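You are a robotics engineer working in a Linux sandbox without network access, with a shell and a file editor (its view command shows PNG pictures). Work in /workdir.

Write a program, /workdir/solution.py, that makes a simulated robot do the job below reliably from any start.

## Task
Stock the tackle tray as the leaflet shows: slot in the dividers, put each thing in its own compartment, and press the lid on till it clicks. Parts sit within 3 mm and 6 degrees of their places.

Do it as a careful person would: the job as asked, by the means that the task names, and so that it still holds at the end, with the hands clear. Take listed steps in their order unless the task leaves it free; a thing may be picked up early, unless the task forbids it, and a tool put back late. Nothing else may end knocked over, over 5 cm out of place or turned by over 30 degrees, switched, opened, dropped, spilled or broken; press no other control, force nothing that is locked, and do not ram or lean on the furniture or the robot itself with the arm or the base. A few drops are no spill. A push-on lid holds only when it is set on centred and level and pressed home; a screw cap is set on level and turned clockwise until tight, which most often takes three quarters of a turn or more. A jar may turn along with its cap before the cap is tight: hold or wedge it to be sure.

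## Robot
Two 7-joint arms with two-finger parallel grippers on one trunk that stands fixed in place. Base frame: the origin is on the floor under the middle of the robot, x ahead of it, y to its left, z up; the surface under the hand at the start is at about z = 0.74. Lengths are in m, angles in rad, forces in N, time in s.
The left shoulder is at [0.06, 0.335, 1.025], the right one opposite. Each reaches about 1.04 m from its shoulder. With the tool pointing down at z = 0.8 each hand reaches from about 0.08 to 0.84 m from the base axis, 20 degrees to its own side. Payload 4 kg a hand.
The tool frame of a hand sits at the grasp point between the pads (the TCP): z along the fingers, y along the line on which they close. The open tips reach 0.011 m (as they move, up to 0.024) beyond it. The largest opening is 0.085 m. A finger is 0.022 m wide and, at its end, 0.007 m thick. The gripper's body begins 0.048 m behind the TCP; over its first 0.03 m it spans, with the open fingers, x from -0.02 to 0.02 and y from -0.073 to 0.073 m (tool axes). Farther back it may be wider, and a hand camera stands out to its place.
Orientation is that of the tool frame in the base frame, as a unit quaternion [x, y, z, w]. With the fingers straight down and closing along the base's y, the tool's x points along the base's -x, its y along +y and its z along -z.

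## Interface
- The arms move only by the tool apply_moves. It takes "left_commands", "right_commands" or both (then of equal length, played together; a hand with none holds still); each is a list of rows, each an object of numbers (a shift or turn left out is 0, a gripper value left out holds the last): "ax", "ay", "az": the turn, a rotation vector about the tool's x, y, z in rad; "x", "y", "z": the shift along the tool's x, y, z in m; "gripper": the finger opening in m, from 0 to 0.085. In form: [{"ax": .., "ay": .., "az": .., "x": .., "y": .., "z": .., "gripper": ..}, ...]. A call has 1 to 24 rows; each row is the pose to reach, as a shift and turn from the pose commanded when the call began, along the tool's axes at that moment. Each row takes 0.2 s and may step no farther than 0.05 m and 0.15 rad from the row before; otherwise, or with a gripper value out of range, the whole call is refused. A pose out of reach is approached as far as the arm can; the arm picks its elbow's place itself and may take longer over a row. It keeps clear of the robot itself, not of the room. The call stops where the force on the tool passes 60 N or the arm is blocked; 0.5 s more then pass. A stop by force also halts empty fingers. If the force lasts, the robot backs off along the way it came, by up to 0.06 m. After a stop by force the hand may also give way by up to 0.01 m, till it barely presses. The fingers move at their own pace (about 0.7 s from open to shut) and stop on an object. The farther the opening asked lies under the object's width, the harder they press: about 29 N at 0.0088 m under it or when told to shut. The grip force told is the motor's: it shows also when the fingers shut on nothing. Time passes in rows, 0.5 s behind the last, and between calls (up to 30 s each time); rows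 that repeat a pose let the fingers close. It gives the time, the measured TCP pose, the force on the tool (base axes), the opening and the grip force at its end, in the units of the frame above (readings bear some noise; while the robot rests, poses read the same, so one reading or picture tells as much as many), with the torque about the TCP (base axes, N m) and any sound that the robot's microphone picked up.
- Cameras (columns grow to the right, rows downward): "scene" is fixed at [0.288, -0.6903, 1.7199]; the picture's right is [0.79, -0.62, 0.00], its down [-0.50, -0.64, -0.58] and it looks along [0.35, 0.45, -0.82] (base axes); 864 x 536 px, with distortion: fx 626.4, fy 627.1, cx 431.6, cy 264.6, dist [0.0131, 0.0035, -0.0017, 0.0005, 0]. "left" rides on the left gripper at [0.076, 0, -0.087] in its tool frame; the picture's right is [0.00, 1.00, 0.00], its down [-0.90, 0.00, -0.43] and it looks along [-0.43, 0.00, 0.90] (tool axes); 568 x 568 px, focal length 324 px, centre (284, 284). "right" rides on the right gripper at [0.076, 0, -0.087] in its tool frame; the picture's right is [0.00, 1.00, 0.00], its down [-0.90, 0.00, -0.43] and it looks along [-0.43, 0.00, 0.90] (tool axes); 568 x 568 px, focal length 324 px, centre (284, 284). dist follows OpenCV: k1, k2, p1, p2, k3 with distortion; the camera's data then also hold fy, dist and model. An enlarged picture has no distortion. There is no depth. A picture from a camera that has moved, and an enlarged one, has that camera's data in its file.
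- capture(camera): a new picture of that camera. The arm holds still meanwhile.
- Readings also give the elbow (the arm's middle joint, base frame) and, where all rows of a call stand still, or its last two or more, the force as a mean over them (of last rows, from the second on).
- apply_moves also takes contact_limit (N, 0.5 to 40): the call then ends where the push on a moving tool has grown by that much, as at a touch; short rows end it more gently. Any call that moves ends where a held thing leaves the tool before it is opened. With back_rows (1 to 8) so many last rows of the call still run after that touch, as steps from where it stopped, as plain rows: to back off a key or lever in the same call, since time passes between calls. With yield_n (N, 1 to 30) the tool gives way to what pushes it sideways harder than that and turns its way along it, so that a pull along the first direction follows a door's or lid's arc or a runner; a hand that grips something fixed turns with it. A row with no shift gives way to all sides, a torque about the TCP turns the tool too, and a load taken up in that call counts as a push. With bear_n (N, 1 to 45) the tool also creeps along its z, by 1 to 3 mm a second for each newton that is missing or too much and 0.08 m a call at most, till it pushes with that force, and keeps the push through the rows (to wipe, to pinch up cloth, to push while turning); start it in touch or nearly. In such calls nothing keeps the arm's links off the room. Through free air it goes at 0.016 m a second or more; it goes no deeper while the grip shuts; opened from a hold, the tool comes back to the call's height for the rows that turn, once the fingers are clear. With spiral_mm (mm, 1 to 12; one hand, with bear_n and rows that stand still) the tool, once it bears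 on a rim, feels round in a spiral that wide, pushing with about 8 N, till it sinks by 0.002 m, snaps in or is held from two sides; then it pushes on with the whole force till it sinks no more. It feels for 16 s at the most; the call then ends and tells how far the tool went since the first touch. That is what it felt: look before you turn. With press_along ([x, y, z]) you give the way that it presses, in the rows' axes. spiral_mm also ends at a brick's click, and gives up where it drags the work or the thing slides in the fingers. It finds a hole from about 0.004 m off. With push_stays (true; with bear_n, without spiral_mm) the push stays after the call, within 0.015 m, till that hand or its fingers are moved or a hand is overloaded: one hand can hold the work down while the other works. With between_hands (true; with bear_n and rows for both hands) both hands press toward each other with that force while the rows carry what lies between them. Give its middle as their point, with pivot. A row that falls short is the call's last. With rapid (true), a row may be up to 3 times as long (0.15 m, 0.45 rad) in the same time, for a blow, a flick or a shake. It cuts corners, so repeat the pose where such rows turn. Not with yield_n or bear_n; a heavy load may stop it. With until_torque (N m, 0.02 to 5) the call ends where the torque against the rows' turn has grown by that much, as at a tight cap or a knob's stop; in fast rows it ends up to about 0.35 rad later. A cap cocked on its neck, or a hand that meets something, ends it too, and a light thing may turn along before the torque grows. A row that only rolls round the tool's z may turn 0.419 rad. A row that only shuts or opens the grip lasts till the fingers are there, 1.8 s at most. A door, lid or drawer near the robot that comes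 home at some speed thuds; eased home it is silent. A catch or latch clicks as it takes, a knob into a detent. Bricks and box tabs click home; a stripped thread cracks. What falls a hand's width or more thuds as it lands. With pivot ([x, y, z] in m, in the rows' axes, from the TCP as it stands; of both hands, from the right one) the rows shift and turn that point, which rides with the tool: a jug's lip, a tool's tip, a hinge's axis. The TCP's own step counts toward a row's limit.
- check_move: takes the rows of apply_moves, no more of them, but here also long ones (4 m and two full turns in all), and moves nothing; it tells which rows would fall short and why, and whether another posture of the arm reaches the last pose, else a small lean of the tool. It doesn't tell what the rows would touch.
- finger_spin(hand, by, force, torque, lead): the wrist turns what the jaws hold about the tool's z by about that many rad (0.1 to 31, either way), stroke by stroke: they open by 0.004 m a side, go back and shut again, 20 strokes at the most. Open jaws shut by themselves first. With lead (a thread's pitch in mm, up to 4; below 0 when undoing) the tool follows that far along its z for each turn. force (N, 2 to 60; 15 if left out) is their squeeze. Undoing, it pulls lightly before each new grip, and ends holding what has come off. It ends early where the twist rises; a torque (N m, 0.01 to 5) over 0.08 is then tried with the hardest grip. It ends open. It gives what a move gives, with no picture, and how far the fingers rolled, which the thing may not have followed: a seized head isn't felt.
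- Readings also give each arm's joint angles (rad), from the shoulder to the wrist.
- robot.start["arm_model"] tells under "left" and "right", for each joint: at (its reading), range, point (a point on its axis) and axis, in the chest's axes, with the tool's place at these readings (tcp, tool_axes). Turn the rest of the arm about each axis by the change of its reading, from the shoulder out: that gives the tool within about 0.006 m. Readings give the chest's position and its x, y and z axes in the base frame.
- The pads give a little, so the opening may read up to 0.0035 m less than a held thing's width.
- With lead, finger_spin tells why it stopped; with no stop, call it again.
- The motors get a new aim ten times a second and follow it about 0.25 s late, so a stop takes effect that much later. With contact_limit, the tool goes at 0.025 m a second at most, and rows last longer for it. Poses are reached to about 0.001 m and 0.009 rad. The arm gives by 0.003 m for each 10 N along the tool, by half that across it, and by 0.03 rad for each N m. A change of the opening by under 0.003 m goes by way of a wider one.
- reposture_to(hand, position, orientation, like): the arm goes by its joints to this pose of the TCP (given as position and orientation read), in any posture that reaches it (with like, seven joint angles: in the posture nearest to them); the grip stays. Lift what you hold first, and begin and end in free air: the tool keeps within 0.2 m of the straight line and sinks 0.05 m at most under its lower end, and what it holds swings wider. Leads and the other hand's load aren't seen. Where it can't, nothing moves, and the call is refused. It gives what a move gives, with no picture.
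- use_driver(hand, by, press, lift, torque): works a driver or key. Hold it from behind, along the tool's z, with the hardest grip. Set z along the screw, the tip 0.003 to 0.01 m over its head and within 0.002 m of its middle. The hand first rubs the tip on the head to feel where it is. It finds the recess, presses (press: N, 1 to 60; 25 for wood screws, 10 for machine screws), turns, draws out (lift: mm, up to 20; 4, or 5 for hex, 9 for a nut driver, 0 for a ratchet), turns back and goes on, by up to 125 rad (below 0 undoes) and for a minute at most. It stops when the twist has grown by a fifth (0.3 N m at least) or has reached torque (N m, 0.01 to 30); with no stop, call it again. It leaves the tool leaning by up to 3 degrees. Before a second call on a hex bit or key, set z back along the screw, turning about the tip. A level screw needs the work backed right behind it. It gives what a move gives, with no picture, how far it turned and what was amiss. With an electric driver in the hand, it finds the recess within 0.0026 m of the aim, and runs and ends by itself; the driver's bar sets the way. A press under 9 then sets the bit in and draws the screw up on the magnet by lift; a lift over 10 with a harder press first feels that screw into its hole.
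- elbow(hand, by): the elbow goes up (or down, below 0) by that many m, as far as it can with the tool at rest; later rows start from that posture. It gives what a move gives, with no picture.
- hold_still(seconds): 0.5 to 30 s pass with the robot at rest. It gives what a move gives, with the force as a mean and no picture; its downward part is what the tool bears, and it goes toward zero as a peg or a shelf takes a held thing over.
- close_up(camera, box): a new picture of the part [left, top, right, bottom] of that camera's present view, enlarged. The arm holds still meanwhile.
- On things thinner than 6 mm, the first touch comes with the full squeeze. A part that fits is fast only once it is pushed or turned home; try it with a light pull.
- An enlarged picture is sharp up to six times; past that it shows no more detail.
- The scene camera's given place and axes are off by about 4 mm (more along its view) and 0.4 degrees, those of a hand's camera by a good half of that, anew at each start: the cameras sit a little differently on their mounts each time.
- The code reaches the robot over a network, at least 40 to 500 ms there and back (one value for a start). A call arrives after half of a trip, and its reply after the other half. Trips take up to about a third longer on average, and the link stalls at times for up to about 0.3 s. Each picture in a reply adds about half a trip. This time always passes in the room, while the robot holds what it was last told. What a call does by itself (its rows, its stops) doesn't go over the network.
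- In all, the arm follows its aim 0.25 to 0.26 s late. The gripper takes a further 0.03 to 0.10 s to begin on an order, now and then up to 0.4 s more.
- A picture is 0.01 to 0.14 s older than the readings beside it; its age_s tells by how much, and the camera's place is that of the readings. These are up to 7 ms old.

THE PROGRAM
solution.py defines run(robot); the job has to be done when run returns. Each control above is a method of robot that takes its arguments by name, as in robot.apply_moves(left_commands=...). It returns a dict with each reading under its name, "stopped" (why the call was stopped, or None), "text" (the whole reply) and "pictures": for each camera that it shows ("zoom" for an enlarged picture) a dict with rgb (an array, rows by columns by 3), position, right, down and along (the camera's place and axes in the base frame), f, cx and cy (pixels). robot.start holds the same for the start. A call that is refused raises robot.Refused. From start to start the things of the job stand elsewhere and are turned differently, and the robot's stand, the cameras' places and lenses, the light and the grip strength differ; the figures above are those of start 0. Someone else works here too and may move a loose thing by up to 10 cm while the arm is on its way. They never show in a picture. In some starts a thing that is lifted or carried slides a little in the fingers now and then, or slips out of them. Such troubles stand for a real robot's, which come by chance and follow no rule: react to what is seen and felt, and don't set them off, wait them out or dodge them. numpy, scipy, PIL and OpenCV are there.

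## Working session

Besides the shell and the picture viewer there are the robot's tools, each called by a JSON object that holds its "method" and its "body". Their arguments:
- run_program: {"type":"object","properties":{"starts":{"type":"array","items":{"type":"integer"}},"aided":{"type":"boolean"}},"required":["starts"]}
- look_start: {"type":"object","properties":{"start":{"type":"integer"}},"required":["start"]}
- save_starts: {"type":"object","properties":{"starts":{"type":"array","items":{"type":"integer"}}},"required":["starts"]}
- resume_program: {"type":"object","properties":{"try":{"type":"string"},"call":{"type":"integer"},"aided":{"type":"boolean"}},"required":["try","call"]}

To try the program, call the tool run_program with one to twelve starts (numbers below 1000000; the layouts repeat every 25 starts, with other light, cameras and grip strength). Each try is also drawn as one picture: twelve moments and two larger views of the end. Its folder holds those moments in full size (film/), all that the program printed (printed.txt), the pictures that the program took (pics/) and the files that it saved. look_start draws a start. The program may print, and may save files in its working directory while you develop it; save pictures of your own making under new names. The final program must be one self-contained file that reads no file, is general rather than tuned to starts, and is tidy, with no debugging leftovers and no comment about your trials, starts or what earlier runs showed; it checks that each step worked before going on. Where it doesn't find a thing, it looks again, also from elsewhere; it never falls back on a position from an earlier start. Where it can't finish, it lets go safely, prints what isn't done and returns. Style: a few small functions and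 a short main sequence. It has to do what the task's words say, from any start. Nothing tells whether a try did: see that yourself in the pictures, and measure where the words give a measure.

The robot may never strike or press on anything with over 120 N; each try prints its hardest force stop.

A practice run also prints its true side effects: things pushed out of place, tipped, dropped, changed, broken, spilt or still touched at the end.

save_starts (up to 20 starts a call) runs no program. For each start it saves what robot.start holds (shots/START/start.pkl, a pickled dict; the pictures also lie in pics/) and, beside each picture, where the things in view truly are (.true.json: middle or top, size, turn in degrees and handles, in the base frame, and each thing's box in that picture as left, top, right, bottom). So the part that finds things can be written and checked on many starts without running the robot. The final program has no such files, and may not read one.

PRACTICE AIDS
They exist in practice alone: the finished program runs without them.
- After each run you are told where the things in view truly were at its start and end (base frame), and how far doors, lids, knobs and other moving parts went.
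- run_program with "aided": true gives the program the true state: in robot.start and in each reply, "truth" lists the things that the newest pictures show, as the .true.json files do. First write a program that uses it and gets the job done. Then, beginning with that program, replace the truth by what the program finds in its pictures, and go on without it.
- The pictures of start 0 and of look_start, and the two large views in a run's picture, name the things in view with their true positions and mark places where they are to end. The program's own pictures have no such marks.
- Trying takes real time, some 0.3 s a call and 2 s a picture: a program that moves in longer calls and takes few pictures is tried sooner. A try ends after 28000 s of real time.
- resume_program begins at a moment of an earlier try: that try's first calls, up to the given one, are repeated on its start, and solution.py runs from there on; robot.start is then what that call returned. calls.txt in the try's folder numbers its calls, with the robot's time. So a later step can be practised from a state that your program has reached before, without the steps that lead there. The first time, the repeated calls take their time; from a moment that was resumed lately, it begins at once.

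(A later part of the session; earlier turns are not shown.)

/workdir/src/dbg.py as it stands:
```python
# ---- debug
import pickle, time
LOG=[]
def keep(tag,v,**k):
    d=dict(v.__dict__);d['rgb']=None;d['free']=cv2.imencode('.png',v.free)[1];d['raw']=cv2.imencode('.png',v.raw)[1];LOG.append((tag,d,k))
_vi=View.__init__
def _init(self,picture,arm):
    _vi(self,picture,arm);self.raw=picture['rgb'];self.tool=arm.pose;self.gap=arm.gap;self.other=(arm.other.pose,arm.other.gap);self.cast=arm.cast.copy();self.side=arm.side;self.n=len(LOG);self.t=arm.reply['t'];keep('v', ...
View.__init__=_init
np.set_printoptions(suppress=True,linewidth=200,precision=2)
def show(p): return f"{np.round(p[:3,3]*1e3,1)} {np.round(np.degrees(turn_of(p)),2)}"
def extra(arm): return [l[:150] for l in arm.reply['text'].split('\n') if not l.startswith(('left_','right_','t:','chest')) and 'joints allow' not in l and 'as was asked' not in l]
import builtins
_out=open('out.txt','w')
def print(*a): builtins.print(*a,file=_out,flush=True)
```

View /workdir/view/a.jpg

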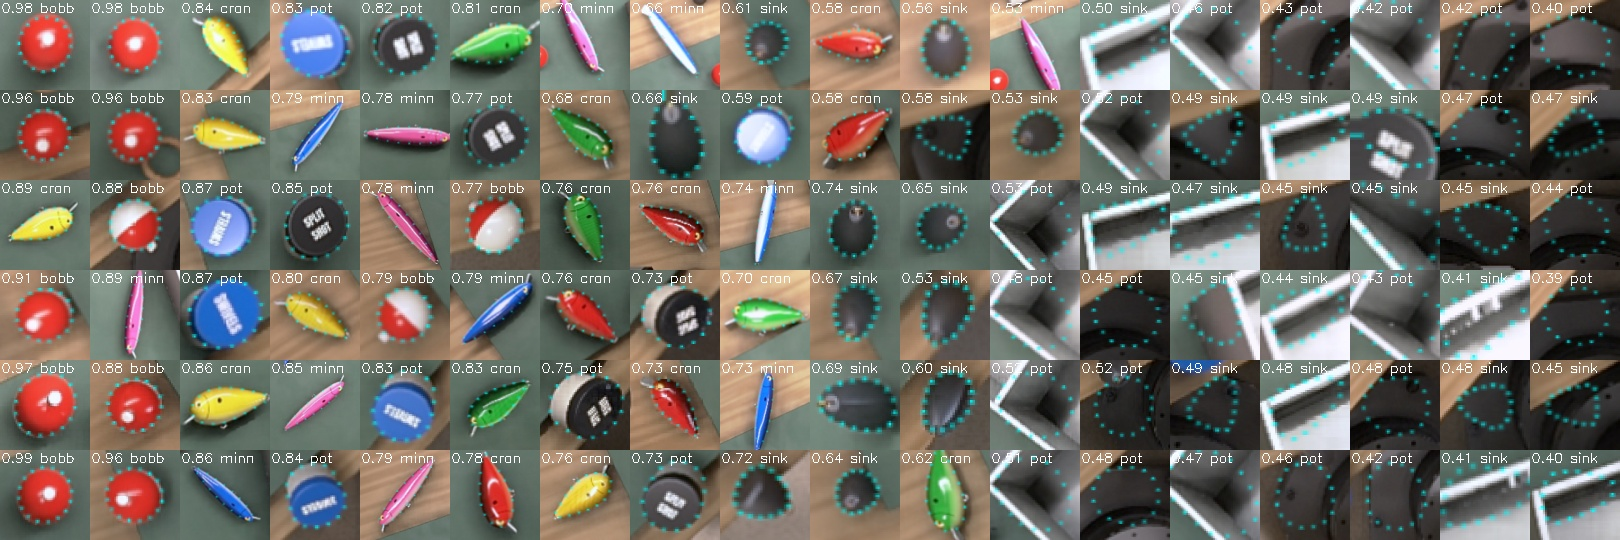

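```bash
cd /workdir && ls && cat mk.sh && wc -l src/* && cat src/a_base.py
```

```text
__pycache__
cal22.npy
fit0.py
geo0.py
lib0.py
mk.sh
mont.py
off.py
pics
runs
shots
solution.py
src
start0
t1.py
t2.py
t3.py
t4.py
t5.py
view
#!/bin/bash
cd /workdir; cat src/[a-h]_*.py src/dbg.py src/x_$1.py > solution.py; python -m py_compile solution.py
  425 src/a_base.py
  112 src/b_tray.py
   85 src/c_div.py
  193 src/d_shape.py
   15 src/dbg.py
   44 src/e_find.py
   81 src/g_lid.py
   26 src/x_collect.py
   14 src/x_div.py
   22 src/x_fing.py
 1017 total
"""Stock the tackle tray as the leaflet shows: dividers, then tackle, then the lid."""
import itertools
from dataclasses import dataclass

import cv2
import numpy as np
from scipy import ndimage
from scipy.optimize import least_squares
from scipy.spatial import ConvexHull
from scipy.spatial.transform import Rotation

# The robot (lengths in m, angles in rad).
SHOULDER = {"left": np.array([0.06, 0.335, 1.025]), "right": np.array([0.06, -0.335, 1.025])}
WRIST = 0.31                      # from the TCP back to the wrist
STRETCH = (0.30, 0.715)           # usable distances from shoulder to wrist
CAMERA = np.array([0.076, 0.0, -0.087])
CAMERA_TILT, FOCAL, SIDE = 0.445, 323.8, 568

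# Heights of the table, the mat on it and the tray on that.
TABLE = 0.74
MAT = TABLE + 0.010
FLOOR = MAT + 0.004
RIM = MAT + 0.040
TRAVEL = RIM + 0.07

X, Y, Z = np.eye(3)


class Trouble(Exception):
    """A step did not go as planned."""


# ---------------------------------------------------------------- geometry

def unit(v):
    return v / np.maximum(np.linalg.norm(v, axis=-1, keepdims=True), 1e-12)


def wrap(angle):
    return (angle + np.pi) % (2 * np.pi) - np.pi


def bearing(v):
    return np.arctan2(v[..., 1], v[..., 0])


def turn(vector):
    return Rotation.from_rotvec(vector).as_matrix()


def turn_of(matrix):
    return Rotation.from_matrix(matrix[:3, :3]).as_rotvec()


def swing(a, b):
    """The shortest turn that takes direction a to b, as a rotation vector."""
    axis = np.cross(a, b)
    return unit(axis) * np.arctan2(np.linalg.norm(axis), a @ b)


def frame(position=(0, 0, 0), axes=np.eye(3)):
    """A pose as a 4 x 4 matrix, or a stack of them."""
    pose = np.tile(np.eye(4), np.broadcast_shapes(np.shape(position)[:-1], np.shape(axes)[:-2]) + (1, 1))
    pose[..., :3, :3], pose[..., :3, 3] = axes, position
    return pose


def shifted(pose, by):
    return frame(by) @ pose


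def nudged(pose, step):
    """The pose shifted by step[:3] and turned by step[3:], along its own axes."""
    return pose @ frame(step[:3], turn(step[3:]))


def cocked(pose, corner, shift, tilt):
    """The pose tipped about one of its corners and shifted, along its own axes."""
    return pose @ frame(np.add(corner, shift), turn(tilt)) @ frame(np.negative(corner))


def between(a, b):
    """The step that nudges pose a to pose b."""
    relative = np.linalg.inv(a) @ b
    return np.r_[relative[:3, 3], turn_of(relative)]


def apart(a, b):
    """Distance and angle between two poses."""
    return np.linalg.norm(between(a, b).reshape(2, 3), axis=1)


def placed(pose, points):
    return np.asarray(points) @ pose[:3, :3].T + pose[:3, 3]


def attitude(heading, lean=(0, 0, 0)):
    """Tool axes: fingers down and camera toward heading, then all tipped by lean."""
    return turn(lean) @ turn(heading * Z) @ np.diag([1.0, -1.0, -1.0])


def box(low, high):
    return np.array(list(itertools.product(*zip(low, high))), float)


def tip_length(gap):
    """How far the finger tips reach beyond the TCP; they swing on an arc."""
    return np.sqrt(0.057 ** 2 - (gap / 2 - 0.005) ** 2) - 0.0326


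def pinch(point, axes, gap):
    """The tool pose that has the middle of the finger tips at the point."""
    return frame(point - tip_length(gap) * axes[..., 2], axes)


def hand_boxes(gap):
    """Boxes round a hand, in its tool frame: pads, their backs and the links, in pairs; then body and camera."""
    inner, tip = gap / 2, tip_length(gap)
    finger = [box((-0.011, inner, tip - 0.038), (0.011, inner + 0.007, tip)),
              box((-0.007, inner, tip - 0.038), (0.007, inner + 0.014, tip - 0.007)),
              np.r_[box((-0.014, inner, tip - 0.038), (0.014, inner + 0.024, 0))[::2],
                    box((-0.02, inner, -0.048), (0.02, 0.06 + 0.3 * inner, 0))[::2]]]
    return [part * [1, side, 1] for part in finger for side in (1, -1)] + [
        box((-0.038, -0.065, -0.16), (0.038, 0.065, -0.048)), box((-0.06, -0.03, -0.125), (0.1, 0.03, -0.075))]


# ---------------------------------------------------------------- pictures

class View:
    """A hand camera's picture, with the camera's mounting error and colour cast taken out."""

    def __init__(self, picture, arm):
        axes = np.array([picture["right"], picture["down"], picture["along"]]).T
        self.given = frame(picture["position"], turn(turn_of(axes)))
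        self.pose = nudged(self.given, arm.mount)
        self.rgb = picture["rgb"].astype(np.float32) / arm.cast
        self.focal = picture["f"]
        self.centre = np.array([picture["cx"], picture["cy"]]) - 0.5
        self.free = np.ones(self.rgb.shape[:2], np.uint8)
        self.free[max(0, int(self.centre[1] + 0.6 * self.focal)):] = 0
        self.hide(placed(arm.pose, hand_boxes(arm.gap)[:6]))
        self.hide(placed(arm.other.pose, hand_boxes(arm.other.gap)))
        self.free = cv2.erode(self.free, np.ones((int(self.focal / 80) + 3,) * 2), borderValue=0)

    def hide(self, boxes):
        for corners in boxes:
            if placed(np.linalg.inv(self.pose), corners)[:, 2].min() > 0.02:
                cv2.fillConvexPoly(self.free, cv2.convexHull(self.project(corners).astype(np.int32)), 0)

    def project(self, points, camera=None):
        camera = self.pose if camera is None else camera
        local = (points - camera[:3, 3]) @ camera[:3, :3]
        return local[..., :2] / np.maximum(local[..., 2:], 1e-3) * self.focal + self.centre

    def shows(self, points):
        """Which points lie in the picture and not behind a hand."""
        return sample(self.free, self.project(points)) > 0

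    def colours(self, points):
        return sample(self.rgb, self.project(points))


def sample(image, pixels):
    sheet = np.clip(pixels, -9, 9999).astype(np.float32).reshape(len(pixels), -1, 2)
    values = cv2.remap(image, sheet, None, cv2.INTER_LINEAR, borderMode=cv2.BORDER_REPLICATE)
    return values.reshape(pixels.shape[:-1] + image.shape[2:])


class Grid:
    """A level patch of the bench, cut into square cells."""

    def __init__(self, middle, half, cell=0.001):
        self.cell, self.corner = cell, np.asarray(middle[:2]) - half
        self.shape = tuple(np.round(2 * np.broadcast_to(half, 2) / cell).astype(int))

    def points(self, z, cells=None):
        cells = np.moveaxis(np.indices(self.shape), 0, -1) if cells is None else np.asarray(cells)
        return np.concatenate([self.corner + cells * self.cell, np.full(cells.shape[:-1] + (1,), z)], -1)

    def cells(self, points):
        cells = np.round((points[..., :2] - self.corner) / self.cell).astype(np.int32)
        return np.clip(cells, 0, np.array(self.shape, np.int32) - 1)

    def picture(self, view, z):
        """The view as seen from straight above, true for height z, and where it is valid."""
        points = self.points(z)
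        return view.colours(points), view.shows(points)


def find_blobs(view, mask, z, least):
    """Patches of a mask, of that area at least, as if they lay at height z: (pose, length, width, area)."""
    grid = Grid(view.pose[:3, 3], 0.35)
    points = grid.points(z)
    flat = (sample(mask, view.project(points)) > 0.5) & view.shows(points)
    blobs = []
    for contour in cv2.findContours(flat.T.astype(np.uint8), cv2.RETR_EXTERNAL, cv2.CHAIN_APPROX_SIMPLE)[0]:
        area = cv2.contourArea(contour) * grid.cell ** 2
        if area > least:
            middle, sides, angle = cv2.minAreaRect(contour)
            pose = frame(grid.points(z, middle), turn(np.radians(angle + 90 * (sides[1] > sides[0])) * Z))
            blobs.append((pose, (max(sides) + 1) * grid.cell, (min(sides) + 1) * grid.cell, area))
    return blobs


def find_pattern(grid, response, z, points, yaws):
    """The level pose at which the pattern of points best matches a response map, and how well."""
    half = np.linalg.norm(points[:, :2], axis=1).max() + 0.01
    patch, best = Grid((0, 0), half, grid.cell), (-1.0, None)
    response = np.pad(cv2.GaussianBlur(response.astype(np.float32), (0, 0), 1), patch.shape[0] // 2)
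    for yaw in yaws:
        pattern = np.zeros(patch.shape, np.float32)
        pattern[tuple(patch.cells(points @ turn(yaw * Z).T).T)] = 1
        match = cv2.matchTemplate(response, pattern / pattern.sum(), cv2.TM_CCORR)
        if match.max() > best[0]:
            best = match.max(), frame(grid.points(z, np.unravel_index(match.argmax(), match.shape)), turn(yaw * Z))
    return best[::-1]


def find_edges(view, image, points, inward, reach):
    """Search across an outline for its edges; inward holds its normals in the picture.

    A grey image has to grow brighter inward; in a colour image any change counts.
    Gives the edges' pixels and strengths."""
    scale = view.focal / np.linalg.norm(points.mean(0) - view.pose[:3, 3])
    span = max(2.0, reach * scale) + 1
    steps = np.arange(-span, span, 0.5)
    lines = view.project(points)[:, None] + inward[:, None] * steps[:, None]
    along = inward[:, None, ::-1] * [-1, 1]
    profile = np.mean([sample(image, lines + k * along) for k in (-2, -1, 0, 1, 2)], axis=0)
    slope = 2 * ndimage.gaussian_filter1d(profile, 1.5, axis=1, order=1, mode="nearest")
    slope = slope if slope.ndim == 2 else np.linalg.norm(slope, axis=2)
    peak = 1 + (slope * (1 - 0.6 * (steps / span) ** 2))[:, 1:-1].argmax(1)
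    before, top, after = (slope[np.arange(len(peak)), peak + k] for k in (-1, 0, 1))
    offset = steps[peak] + 0.5 * np.clip(0.5 * (before - after) / np.minimum(before - 2 * top + after, -1e-9), -1, 1)
    return view.project(points) + inward * offset[:, None], top * view.shows(points)


def along_lines(lines, spacing):
    """Points along lines given as (start, end), and the lines' directions there."""
    rows = []
    for start, end in np.array(lines, float):
        count = max(2, round(np.linalg.norm(end - start) / spacing))
        rows += [(point, unit(end - start)) for point in np.linspace(start, end, count)]
    return np.moveaxis(np.array(rows), 1, 0)


def match_strips(view, image, pose, strips, width, reach, least):
    """Pair the middles of level, bright strips with the picture: (view, points, pixels, normals)."""
    points, along = strips
    aside = np.cross(Z, along) * width / 2
    here = view.project(placed(pose, points))
    normal = unit(view.project(placed(pose, points + 1e-3 * along)) - here)[:, ::-1] * [1, -1]
    (one, rise), (other, fall) = (find_edges(view, image, placed(pose, points - k * aside), k * normal, reach) for k in (1, -1))
    expected = ((view.project(placed(pose, points + 2 * aside)) - here) * normal).sum(1)
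    good = (np.minimum(rise, fall) > least) & (abs(((other - one) * normal).sum(1) - expected) < 1.5 + 0.3 * expected)
    return view, points[good], (one + other)[good] / 2, normal[good]


def outline(view, pose, shape, count=100):
    """Points evenly round a convex shape's silhouette, and the inward normals in the picture."""
    pixels = view.project(placed(pose, shape))
    hull = cv2.convexHull(pixels.astype(np.float32), returnPoints=False)[:, 0]
    hull = np.r_[hull, hull[0]]
    sides = np.diff(pixels[hull], axis=0)
    run = np.r_[0, np.cumsum(np.linalg.norm(sides, axis=1))]
    at = (np.arange(count) + 0.5) / count * run[-1]
    points = np.stack([np.interp(at, run, shape[hull, k]) for k in range(3)], 1)
    return points, unit(sides[np.searchsorted(run, at) - 1])[:, ::-1] * [-1, 1]


def match_outline(view, image, pose, shape, reach, least):
    points, normal = outline(view, pose, shape)
    pixels, strength = find_edges(view, image, placed(pose, points), normal, reach)
    return view, points[strength > least], pixels[strength > least], normal[strength > least]


def misfit(matches, pose, mount=None):
    """How far, in mm, each matched point lies from its edge."""
    parts = []
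    for view, points, pixels, normal in matches:
        camera = view.pose if mount is None else nudged(view.given, mount)
        points = placed(pose, points)
        size = 1000 * np.linalg.norm(points - view.pose[:3, 3], axis=1) / view.focal
        parts.append(((view.project(points, camera) - pixels) * normal).sum(1) * size)
    return np.concatenate(parts)


def solve(errors, leeway, reach):
    """Robust least squares for a step whose entries are expected to be of about the size leeway."""
    leeway, scale = np.asarray(leeway, float), 250 * reach

    def softened(x):
        e = errors(x * leeway) / scale
        return np.r_[np.sign(e) * np.sqrt(np.log1p(e * e)), x]

    return least_squares(softened, np.zeros(len(leeway)), method="lm", max_nfev=12 * len(leeway), xtol=1e-4).x * leeway


def fit_pose(match, views, pose, leeway, reaches):
    """Draw a pose onto the edges that match() finds; gives it and the number of points that fit."""
    for reach in reaches:
        matches = [match(view, pose, reach) for view in views]
        pose = nudged(pose, solve(lambda step: misfit(matches, nudged(pose, step)), leeway, reach))
    return pose, (abs(misfit(matches, pose)) < 0.6).sum() / len(views)


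# ---------------------------------------------------------------- arms

class Arm:
    def __init__(self, robot, side):
        self.robot, self.side, self.shoulder, self.other = robot, side, SHOULDER[side], None
        self.mount, self.cast = np.zeros(6), np.ones(3, np.float32)
        self.read(robot.start)
        self.aim = self.pose

    def read(self, reply):
        self.reply = reply
        self.pose = frame(reply[self.side + "_position"], Rotation.from_quat(reply[self.side + "_orientation"]).as_matrix())
        self.gap = reply[self.side + "_finger_gap"]
        self.force = np.array(reply[self.side + "_contact_force"])

    def wrist(self, pose):
        """The wrist's place, from the shoulder."""
        return pose[..., :3, 3] - WRIST * pose[..., :3, 2] - self.shoulder

    def roll(self, pose):
        """About how far the wrist is rolled: the tool's heading, counted from straight out."""
        heading = np.arctan2(pose[..., 1, 0] + pose[..., 0, 1], pose[..., 0, 0] - pose[..., 1, 1])
        return wrap(heading - bearing(self.wrist(pose)))

    def angles(self, pose, roll=0.0):
        """Heading and lean of a tool pose, the heading unwound so that the wrist is rolled by about roll."""
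        return np.r_[bearing(self.wrist(pose)) + roll + wrap(self.roll(pose) - roll), swing(-Z, pose[:3, 2])]

    def reaches(self, pose):
        stretch = np.linalg.norm(self.wrist(pose), axis=-1)
        return (STRETCH[0] < stretch) & (stretch < STRETCH[1]) & (abs(self.roll(pose)) < 2.6)

    def path(self, goals, pace):
        """Poses, a row apart, that lead through the goals without winding the wrist past its stop."""
        roll = self.reply[self.side + "_joint angles"][6] * (0.5 if self.side == "right" else -0.5)
        here, poses = np.r_[self.aim[:3, 3], self.angles(self.aim, roll)], []
        for goal in goals:
            there = np.r_[goal[:3, 3], self.angles(goal)]
            way = there - here
            rows = int(max(np.linalg.norm(way[:3]) / pace, (abs(way[3]) + np.linalg.norm(way[4:])) / min(0.145, 25 * pace))) + 1
            poses += [frame(s[:3], attitude(s[3], s[4:])) for s in np.linspace(here, there, rows + 1)[1:]]
            here = there
        return poses

    def play(self, poses, gap=None, **options):
        """Send poses as rows; tells whether they all ran without a stop."""
        for first in range(0, len(poses), 24):
            part = poses[first:first + 24]
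            rows = [dict(zip(("x", "y", "z", "ax", "ay", "az"), between(self.aim, pose).tolist())) for pose in part]
            if gap is not None:
                rows[0]["gripper"] = float(gap)
            self.read(self.robot.apply_moves(**{self.side + "_commands": rows}, **options))
            if "out of reach" in self.reply["text"] and (apart(self.pose, part[-1]) > (0.003, 0.02)).any() and not self.reply["stopped"]:
                self.aim = self.pose
                raise Trouble(f"the {self.side} arm fell short")
            if self.reply["stopped"]:
                self.aim = self.pose
                return False
            self.aim = part[-1]
        return True

    def move(self, *goals, gap=None, pace=0.04, rest=1):
        if not self.play(self.path(goals, pace) + [goals[-1]] * rest, gap):
            raise Trouble(self.reply["stopped"])

    def feel(self, *goals, limit=4.0, pace=0.005):
        """Move gently until something is touched; tells whether the last goal was reached."""
        return self.play(self.path(goals, pace), contact_limit=limit)

    def travel(self, goal, gap=None):
        """Rise, cross above everything on the bench and come to the goal."""
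        if (apart(self.aim, goal) < 1e-4).all():
            return
        over = [shifted(pose, (TRAVEL - pose[2, 3]) * Z) for pose in (self.aim, goal) if pose[2, 3] < TRAVEL]
        if self.aim[2, 3] < TRAVEL - 0.01 and gap is not None:
            self.move(over.pop(0), rest=0)
        self.move(*over, goal, gap=gap)

    def home_in(self, goal, within=0.0006):
        """Work off the little that friction leaves between the tool and its goal."""
        for _ in range(4):
            self.aim = self.pose
            if np.linalg.norm((self.pose - goal)[:2, 3]) < within:
                return
            self.move(goal, pace=0.005)

    def grip(self, gap):
        self.play([self.aim] * 2, gap)

    def park(self):
        spot = self.shoulder * [0, 1.7, 0] + [0.42, 0, 0.98]
        if np.linalg.norm(self.aim[:3, 3] - spot) > 0.02:
            self.travel(frame(spot, attitude(bearing(spot - self.shoulder))))

    def snap(self, point=None, size=None):
        """A picture from where the hand is; enlarged to a field of that size round the point, if given."""
        if point is None:
            return View(self.robot.capture(camera=self.side)["pictures"][self.side], self)
        local = turn(CAMERA_TILT * Y) @ (placed(np.linalg.inv(self.pose), point) - CAMERA)
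        half = int(np.clip(FOCAL * size / 2 * np.linalg.norm(local) / local[2] ** 2, 48, SIDE / 2))
        column, row = np.clip(SIDE / 2 + FOCAL * np.array([local[1], -local[0]]) / local[2], half, SIDE - half).astype(int).tolist()
        reply = self.robot.close_up(camera=self.side, box=[column - half, row - half, column + half, row + half])
        return View(reply["pictures"]["zoom"], self)

    def face(self, point, distance, twist=0.0, slant=0.0):
        """Point the camera at the point, slanting that much from the vertical along the heading.

        The heading is twist from straight out. Where reach demands it, the hand leans."""
        out = unit((point - self.shoulder) * [1, 1, 0])
        for lean in sorted(np.arange(-1.2, 0.6, 0.04), key=abs):
            axes = turn(lean * np.cross(Z, out)) @ attitude(bearing(out) + twist) @ turn((CAMERA_TILT + slant) * Y)
            sight = axes @ turn(-CAMERA_TILT * Y) @ Z
            near = point - axes @ CAMERA
            pose = frame(near - sight * max(distance, (near[2] - TRAVEL) / sight[2]), axes)
            if self.reaches(pose):
                return self.travel(pose, gap=0.085)
        raise Trouble(f"the {self.side} arm cannot look there")
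```

```bash
cd /workdir && cat src/b_tray.py src/c_div.py
```

```text
# ---------------------------------------------------------------- the tray
# Its frame lies in the middle of its rim: x across the lanes, away from the robot; y along them.

TRAY_HALF = np.array([0.0925, 0.1375])
WALL, LANE, SLOT = 0.0025, 0.06083, 0.045
WALLS_X, ENDS_Y = LANE * np.array([-1.5, -0.5, 0.5, 1.5]), (TRAY_HALF[1] - WALL / 2) * np.array([-1, 1])
WALL_TOPS = along_lines([[(x, (k + 0.2) * SLOT, 0), (x, (k + 0.8) * SLOT, 0)] for x in WALLS_X for k in range(-3, 3)]
                        + [[(x - 0.024, y, 0), (x + 0.024, y, 0)] for x in (-LANE, 0, LANE) for y in ENDS_Y], 0.004)
RIB_TOPS = along_lines([[(x + side * 0.0255, y, -0.001), (x + side * 0.028, y, -0.001)] for x in (-LANE, 0, LANE)
                        for side in (-1, 1) for y in np.add.outer(SLOT * np.arange(-2, 3), [-0.0032, 0.0032]).flat], 1)
LEVEL = np.array([0.01, 0.01, 0, 0, 0, 0.05])


def match_tray(view, pose, reach):
    grey = view.rgb.mean(2)
    walls = match_strips(view, grey, pose, WALL_TOPS, WALL, reach, 4)
    if reach > 0.0025:
        return walls
    ribs = match_strips(view, grey, pose, RIB_TOPS, 0.0013, reach, 4)
    return view, *(np.concatenate(pair) for pair in zip(walls[1:], ribs[1:]))


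def spot_tray(view):
    """Roughly where the tray is: its wall tops make a ladder of thin white lines."""
    grid = Grid(view.pose[:3, 3], 0.4, 0.002)
    image, valid = grid.picture(view, RIM)
    thin = cv2.morphologyEx(image.min(2), cv2.MORPH_TOPHAT, np.ones((5, 5)))
    pose, score = find_pattern(grid, np.minimum(thin / 50, 1) * valid, RIM, WALL_TOPS[0], np.radians(np.arange(-45, 46, 1.5)))
    return pose if score > 0.2 else None


def find_tray(arm):
    for spot in ((0.66, -0.2), (0.66, -0.4), (0.66, 0.0), (0.5, -0.2)):
        arm.face(np.array([*spot, RIM]), 0.36, slant=-0.25)
        view = arm.snap()
        tray = spot_tray(view)
        if tray is not None:
            return tray
    raise Trouble("the tray was not found")


def calibrate(arm, views, tray, leeway):
    """Find the camera's mounting error and colour cast, and the tray, from views of the tray."""
    loose = [0.01] * 3 + [0.02] * 3
    poses = [fit_pose(match_tray, [view], tray, loose, (0.008, 0.004, 0.002))[0] for view in views]
    matches = [match_tray(view, pose, 0.001) for view, pose in zip(views, poses)]
    for reach in (0.01, 0.003, 0.001):
        step = solve(lambda s: misfit(matches, nudged(tray, s[:6]), arm.mount + s[6:]), [*leeway, *loose], reach)
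        tray, arm.mount = nudged(tray, step[:6]), arm.mount + step[6:]
    if np.median(abs(misfit(matches, tray, arm.mount))) > 0.4:
        raise Trouble(f"the {arm.side} camera's views of the tray disagree")
    white = np.median(views[-1].colours(placed(tray, Grid((0, 0.07), 0.05, 0.004).points(0))), axis=(0, 1))
    arm.cast = arm.cast * white / white.mean()
    return tray


def circle_tray(arm, tray):
    views = []
    for twist, slant, y in ((1.4, -0.3, 0.07), (0, -0.3, -0.07), (0, 0.2, 0.07), (-1.4, -0.3, 0.07)):
        point = placed(tray, (-0.02, y, 0))
        arm.face(point, 0.2, twist, slant)
        views.append(arm.snap(point, 0.2))
    return views


class Bench:
    """The two arms and what is known of the tray."""

    def __init__(self, robot):
        self.left, self.right = Arm(robot, "left"), Arm(robot, "right")
        self.left.other, self.right.other = self.right, self.left
        self.tray = None
        self.things = []

    def calibrate(self):
        self.left.park()
        tray = find_tray(self.right)
        self.tray = calibrate(self.right, circle_tray(self.right, tray), tray, LEVEL)
        self.right.park()
        calibrate(self.left, circle_tray(self.left, self.tray), self.tray, LEVEL)

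    def watch(self, arm):
        """Hold the arm's camera on the tray from its own side, out of the other arm's way."""
        side = np.sign(arm.shoulder[1])
        point = np.round(self.tray[:3, 3] + 0.06 * side * Y, 2)
        arm.face(point, 0.42, side * np.pi / 2 - bearing(point - arm.shoulder), -0.95)

    def make_way(self, arm, point):
        """Take the other arm out of the way of work at the point."""
        if np.sign(arm.other.shoulder[1]) * (point[1] - self.tray[1, 3]) > TRAY_HALF[1]:
            arm.other.park()
        else:
            self.watch(arm.other)

    def refit_tray(self, view):
        tray, count = fit_pose(match_tray, [view], self.tray, LEVEL, (0.006, 0.002, 0.001))
        if count < 25:
            raise Trouble("the tray is not where it was")
        return tray

    def two_views(self, arm, point, size):
        """Enlarged views of a point over the tray from both hands, made to agree on where the tray is."""
        self.watch(arm.other)
        self.tray = self.refit_tray(arm.snap())
        views = [arm.snap(point, size), arm.other.snap(point, max(size, 0.15))]
        views[1].pose = self.tray @ np.linalg.inv(self.refit_tray(views[1])) @ views[1].pose
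        return views

    def in_tray(self, pose, margin=0.0):
        return (abs(between(self.tray, pose)[:2]) < TRAY_HALF + margin).all()


# ---------------------------------------------------------------- dividers

DIVIDER_HALF = np.array([0.02865, 0.001, 0.017])
DIVIDER = box(-DIVIDER_HALF, DIVIDER_HALF)
DIVIDER_TOP = along_lines([[(-0.026, 0, 0.017), (0.026, 0, 0.017)]], 0.002)
SLOTS = [(-1, 2), (-1, 1), (0, 1), (-1, 0), (1, 0), (-1, -1), (0, -1), (-1, -2)]      # lane, slot


def orange(rgb):
    red, green, blue = np.moveaxis(cv2.GaussianBlur(rgb, (0, 0), 0.8), -1, 0)
    return ((red > 2.0 * green + 4) & (red > 2.5 * blue) & (green > blue + 0.05 * red)).astype(np.float32)


def match_divider(view, pose, reach):
    if reach > 0.001:
        return match_outline(view, orange(view.rgb), pose, DIVIDER, reach, 0.15)
    return match_outline(view, view.rgb, pose, DIVIDER, reach, 4)


def match_divider_top(view, pose, reach):
    return match_strips(view, view.rgb[..., 0].copy(), pose, DIVIDER_TOP, 0.002, reach, 2)


def spot_dividers(bench, view, z):
    """Rough poses of the dividers that stand outside the tray."""
    return [frame(pose[:3, 3] * [1, 1, 0] + (MAT + DIVIDER_HALF[2]) * Z, turn(wrap(2 * bearing(pose[:, 0])) / 2 * Z))
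            for pose, length, _, _ in find_blobs(view, orange(view.rgb), z, 3e-5) if 0.045 < length < 0.09 and not bench.in_tray(pose)]


def find_divider(bench):
    arm = bench.right
    for x, y in ((-0.17, 0), (-0.17, -0.2), (-0.17, 0.1)):
        arm.face(placed(bench.tray, (x, y, 0)), 0.22, slant=-0.2)
        view = arm.snap()
        for pose in sorted(spot_dividers(bench, view, MAT + 0.022), key=lambda pose: -pose[1, 3]):
            pose, count = fit_pose(match_divider_top, [view], pose, 2 * LEVEL, (0.005, 0.002))
            print('  cand',show(pose),count)
            if count > 12:
                return pose
    raise Trouble("no divider was found")


def slot_divider(bench, lane, slot):
    arm, place = bench.right, frame((lane * LANE, slot * SLOT, FLOOR + DIVIDER_HALF[2] - RIM))
    bench.watch(arm.other)
    holds = (pinch(0.003 * Z, attitude(0, -lean * Y), 0) for lean in np.arange(0, 0.6, 0.03))
    hold = next(hold for hold in holds if arm.reaches(shifted(bench.tray @ place @ hold, 0.07 * Z)))
    pose = find_divider(bench)
    arm.travel(shifted(pose @ hold, 0.06 * Z), gap=0.016)
    p0=pose
    pose, count = fit_pose(match_divider_top, [arm.snap(pose[:3, 3], 0.09)], pose, LEVEL, (0.004, 0.002))
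    print('  hover',between(p0,pose)*1e3,count)
    if count < 12:
        raise Trouble("the divider is not where it was")
    arm.move(shifted(pose @ hold, 0.02 * Z), rest=0)
    if not arm.feel(pose @ hold):
        raise Trouble("the fingers met something")
    arm.grip(0)
    print('  grip',arm.gap,arm.force)
    corner, tilt = -DIVIDER_HALF * [1, 0, 1], -0.14 * Y
    def way(*steps):
        return [cocked(bench.tray @ place, corner, (x, 0, z), k * tilt) @ hold for x, z, k in steps]
    arm.travel(*way((0.0012, 0.052, 1)))
    for attempt in range(4):
        arm.move(*way((0.0012, 0.052, 1), (0.0012, 0.042, 1)), pace=0.005)
        print('  track',between(arm.aim,arm.pose)*1e3)
        views = bench.two_views(arm, arm.pose[:3, 3]-.025*Z, 0.1)
        p0 = pose = arm.pose @ np.linalg.inv(hold)
        pose, count = fit_pose(match_divider, views[1:], pose, [0.005, 0.0001, 0.005, 0.002, 0.1, 0.002], (0.008, 0.004, 0.002, 0.0006, 0.0006))
        print('  in hand',between(p0,pose)*1e3,count,'tray',show(bench.tray))
        if count < 40:
            raise Trouble("the divider is not in the fingers")
        hold, goal = np.linalg.inv(pose) @ arm.aim, bench.tray @ place
        arm.move(*way((0.0012, 0.052, 1), (0.0012, 0.04, 1)), pace=0.005)
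        print('  pre',between(arm.aim,arm.pose)*1e3)
        r=arm.feel(*way((0.0012, 0.0325, 1)), limit=3, pace=0.001) and arm.feel(*way((-0.001, 0.0325, 1), (-0.0012, 0.031, 0), (-0.0007, 0.025, 0)), limit=6, pace=0.001)
        print('  enter',r,arm.force,between(goal,arm.pose@np.linalg.inv(hold))*1e3)
        if r:
            r=arm.feel(*way((-0.0007, -0.005, 0)), limit=8, pace=0.003)
            print('  seat',r,arm.force,between(goal,arm.pose@np.linalg.inv(hold))*1e3,extra(arm))
            break
    arm.grip(0.012)
    arm.move(shifted(arm.aim, 0.04 * Z), rest=0)
```

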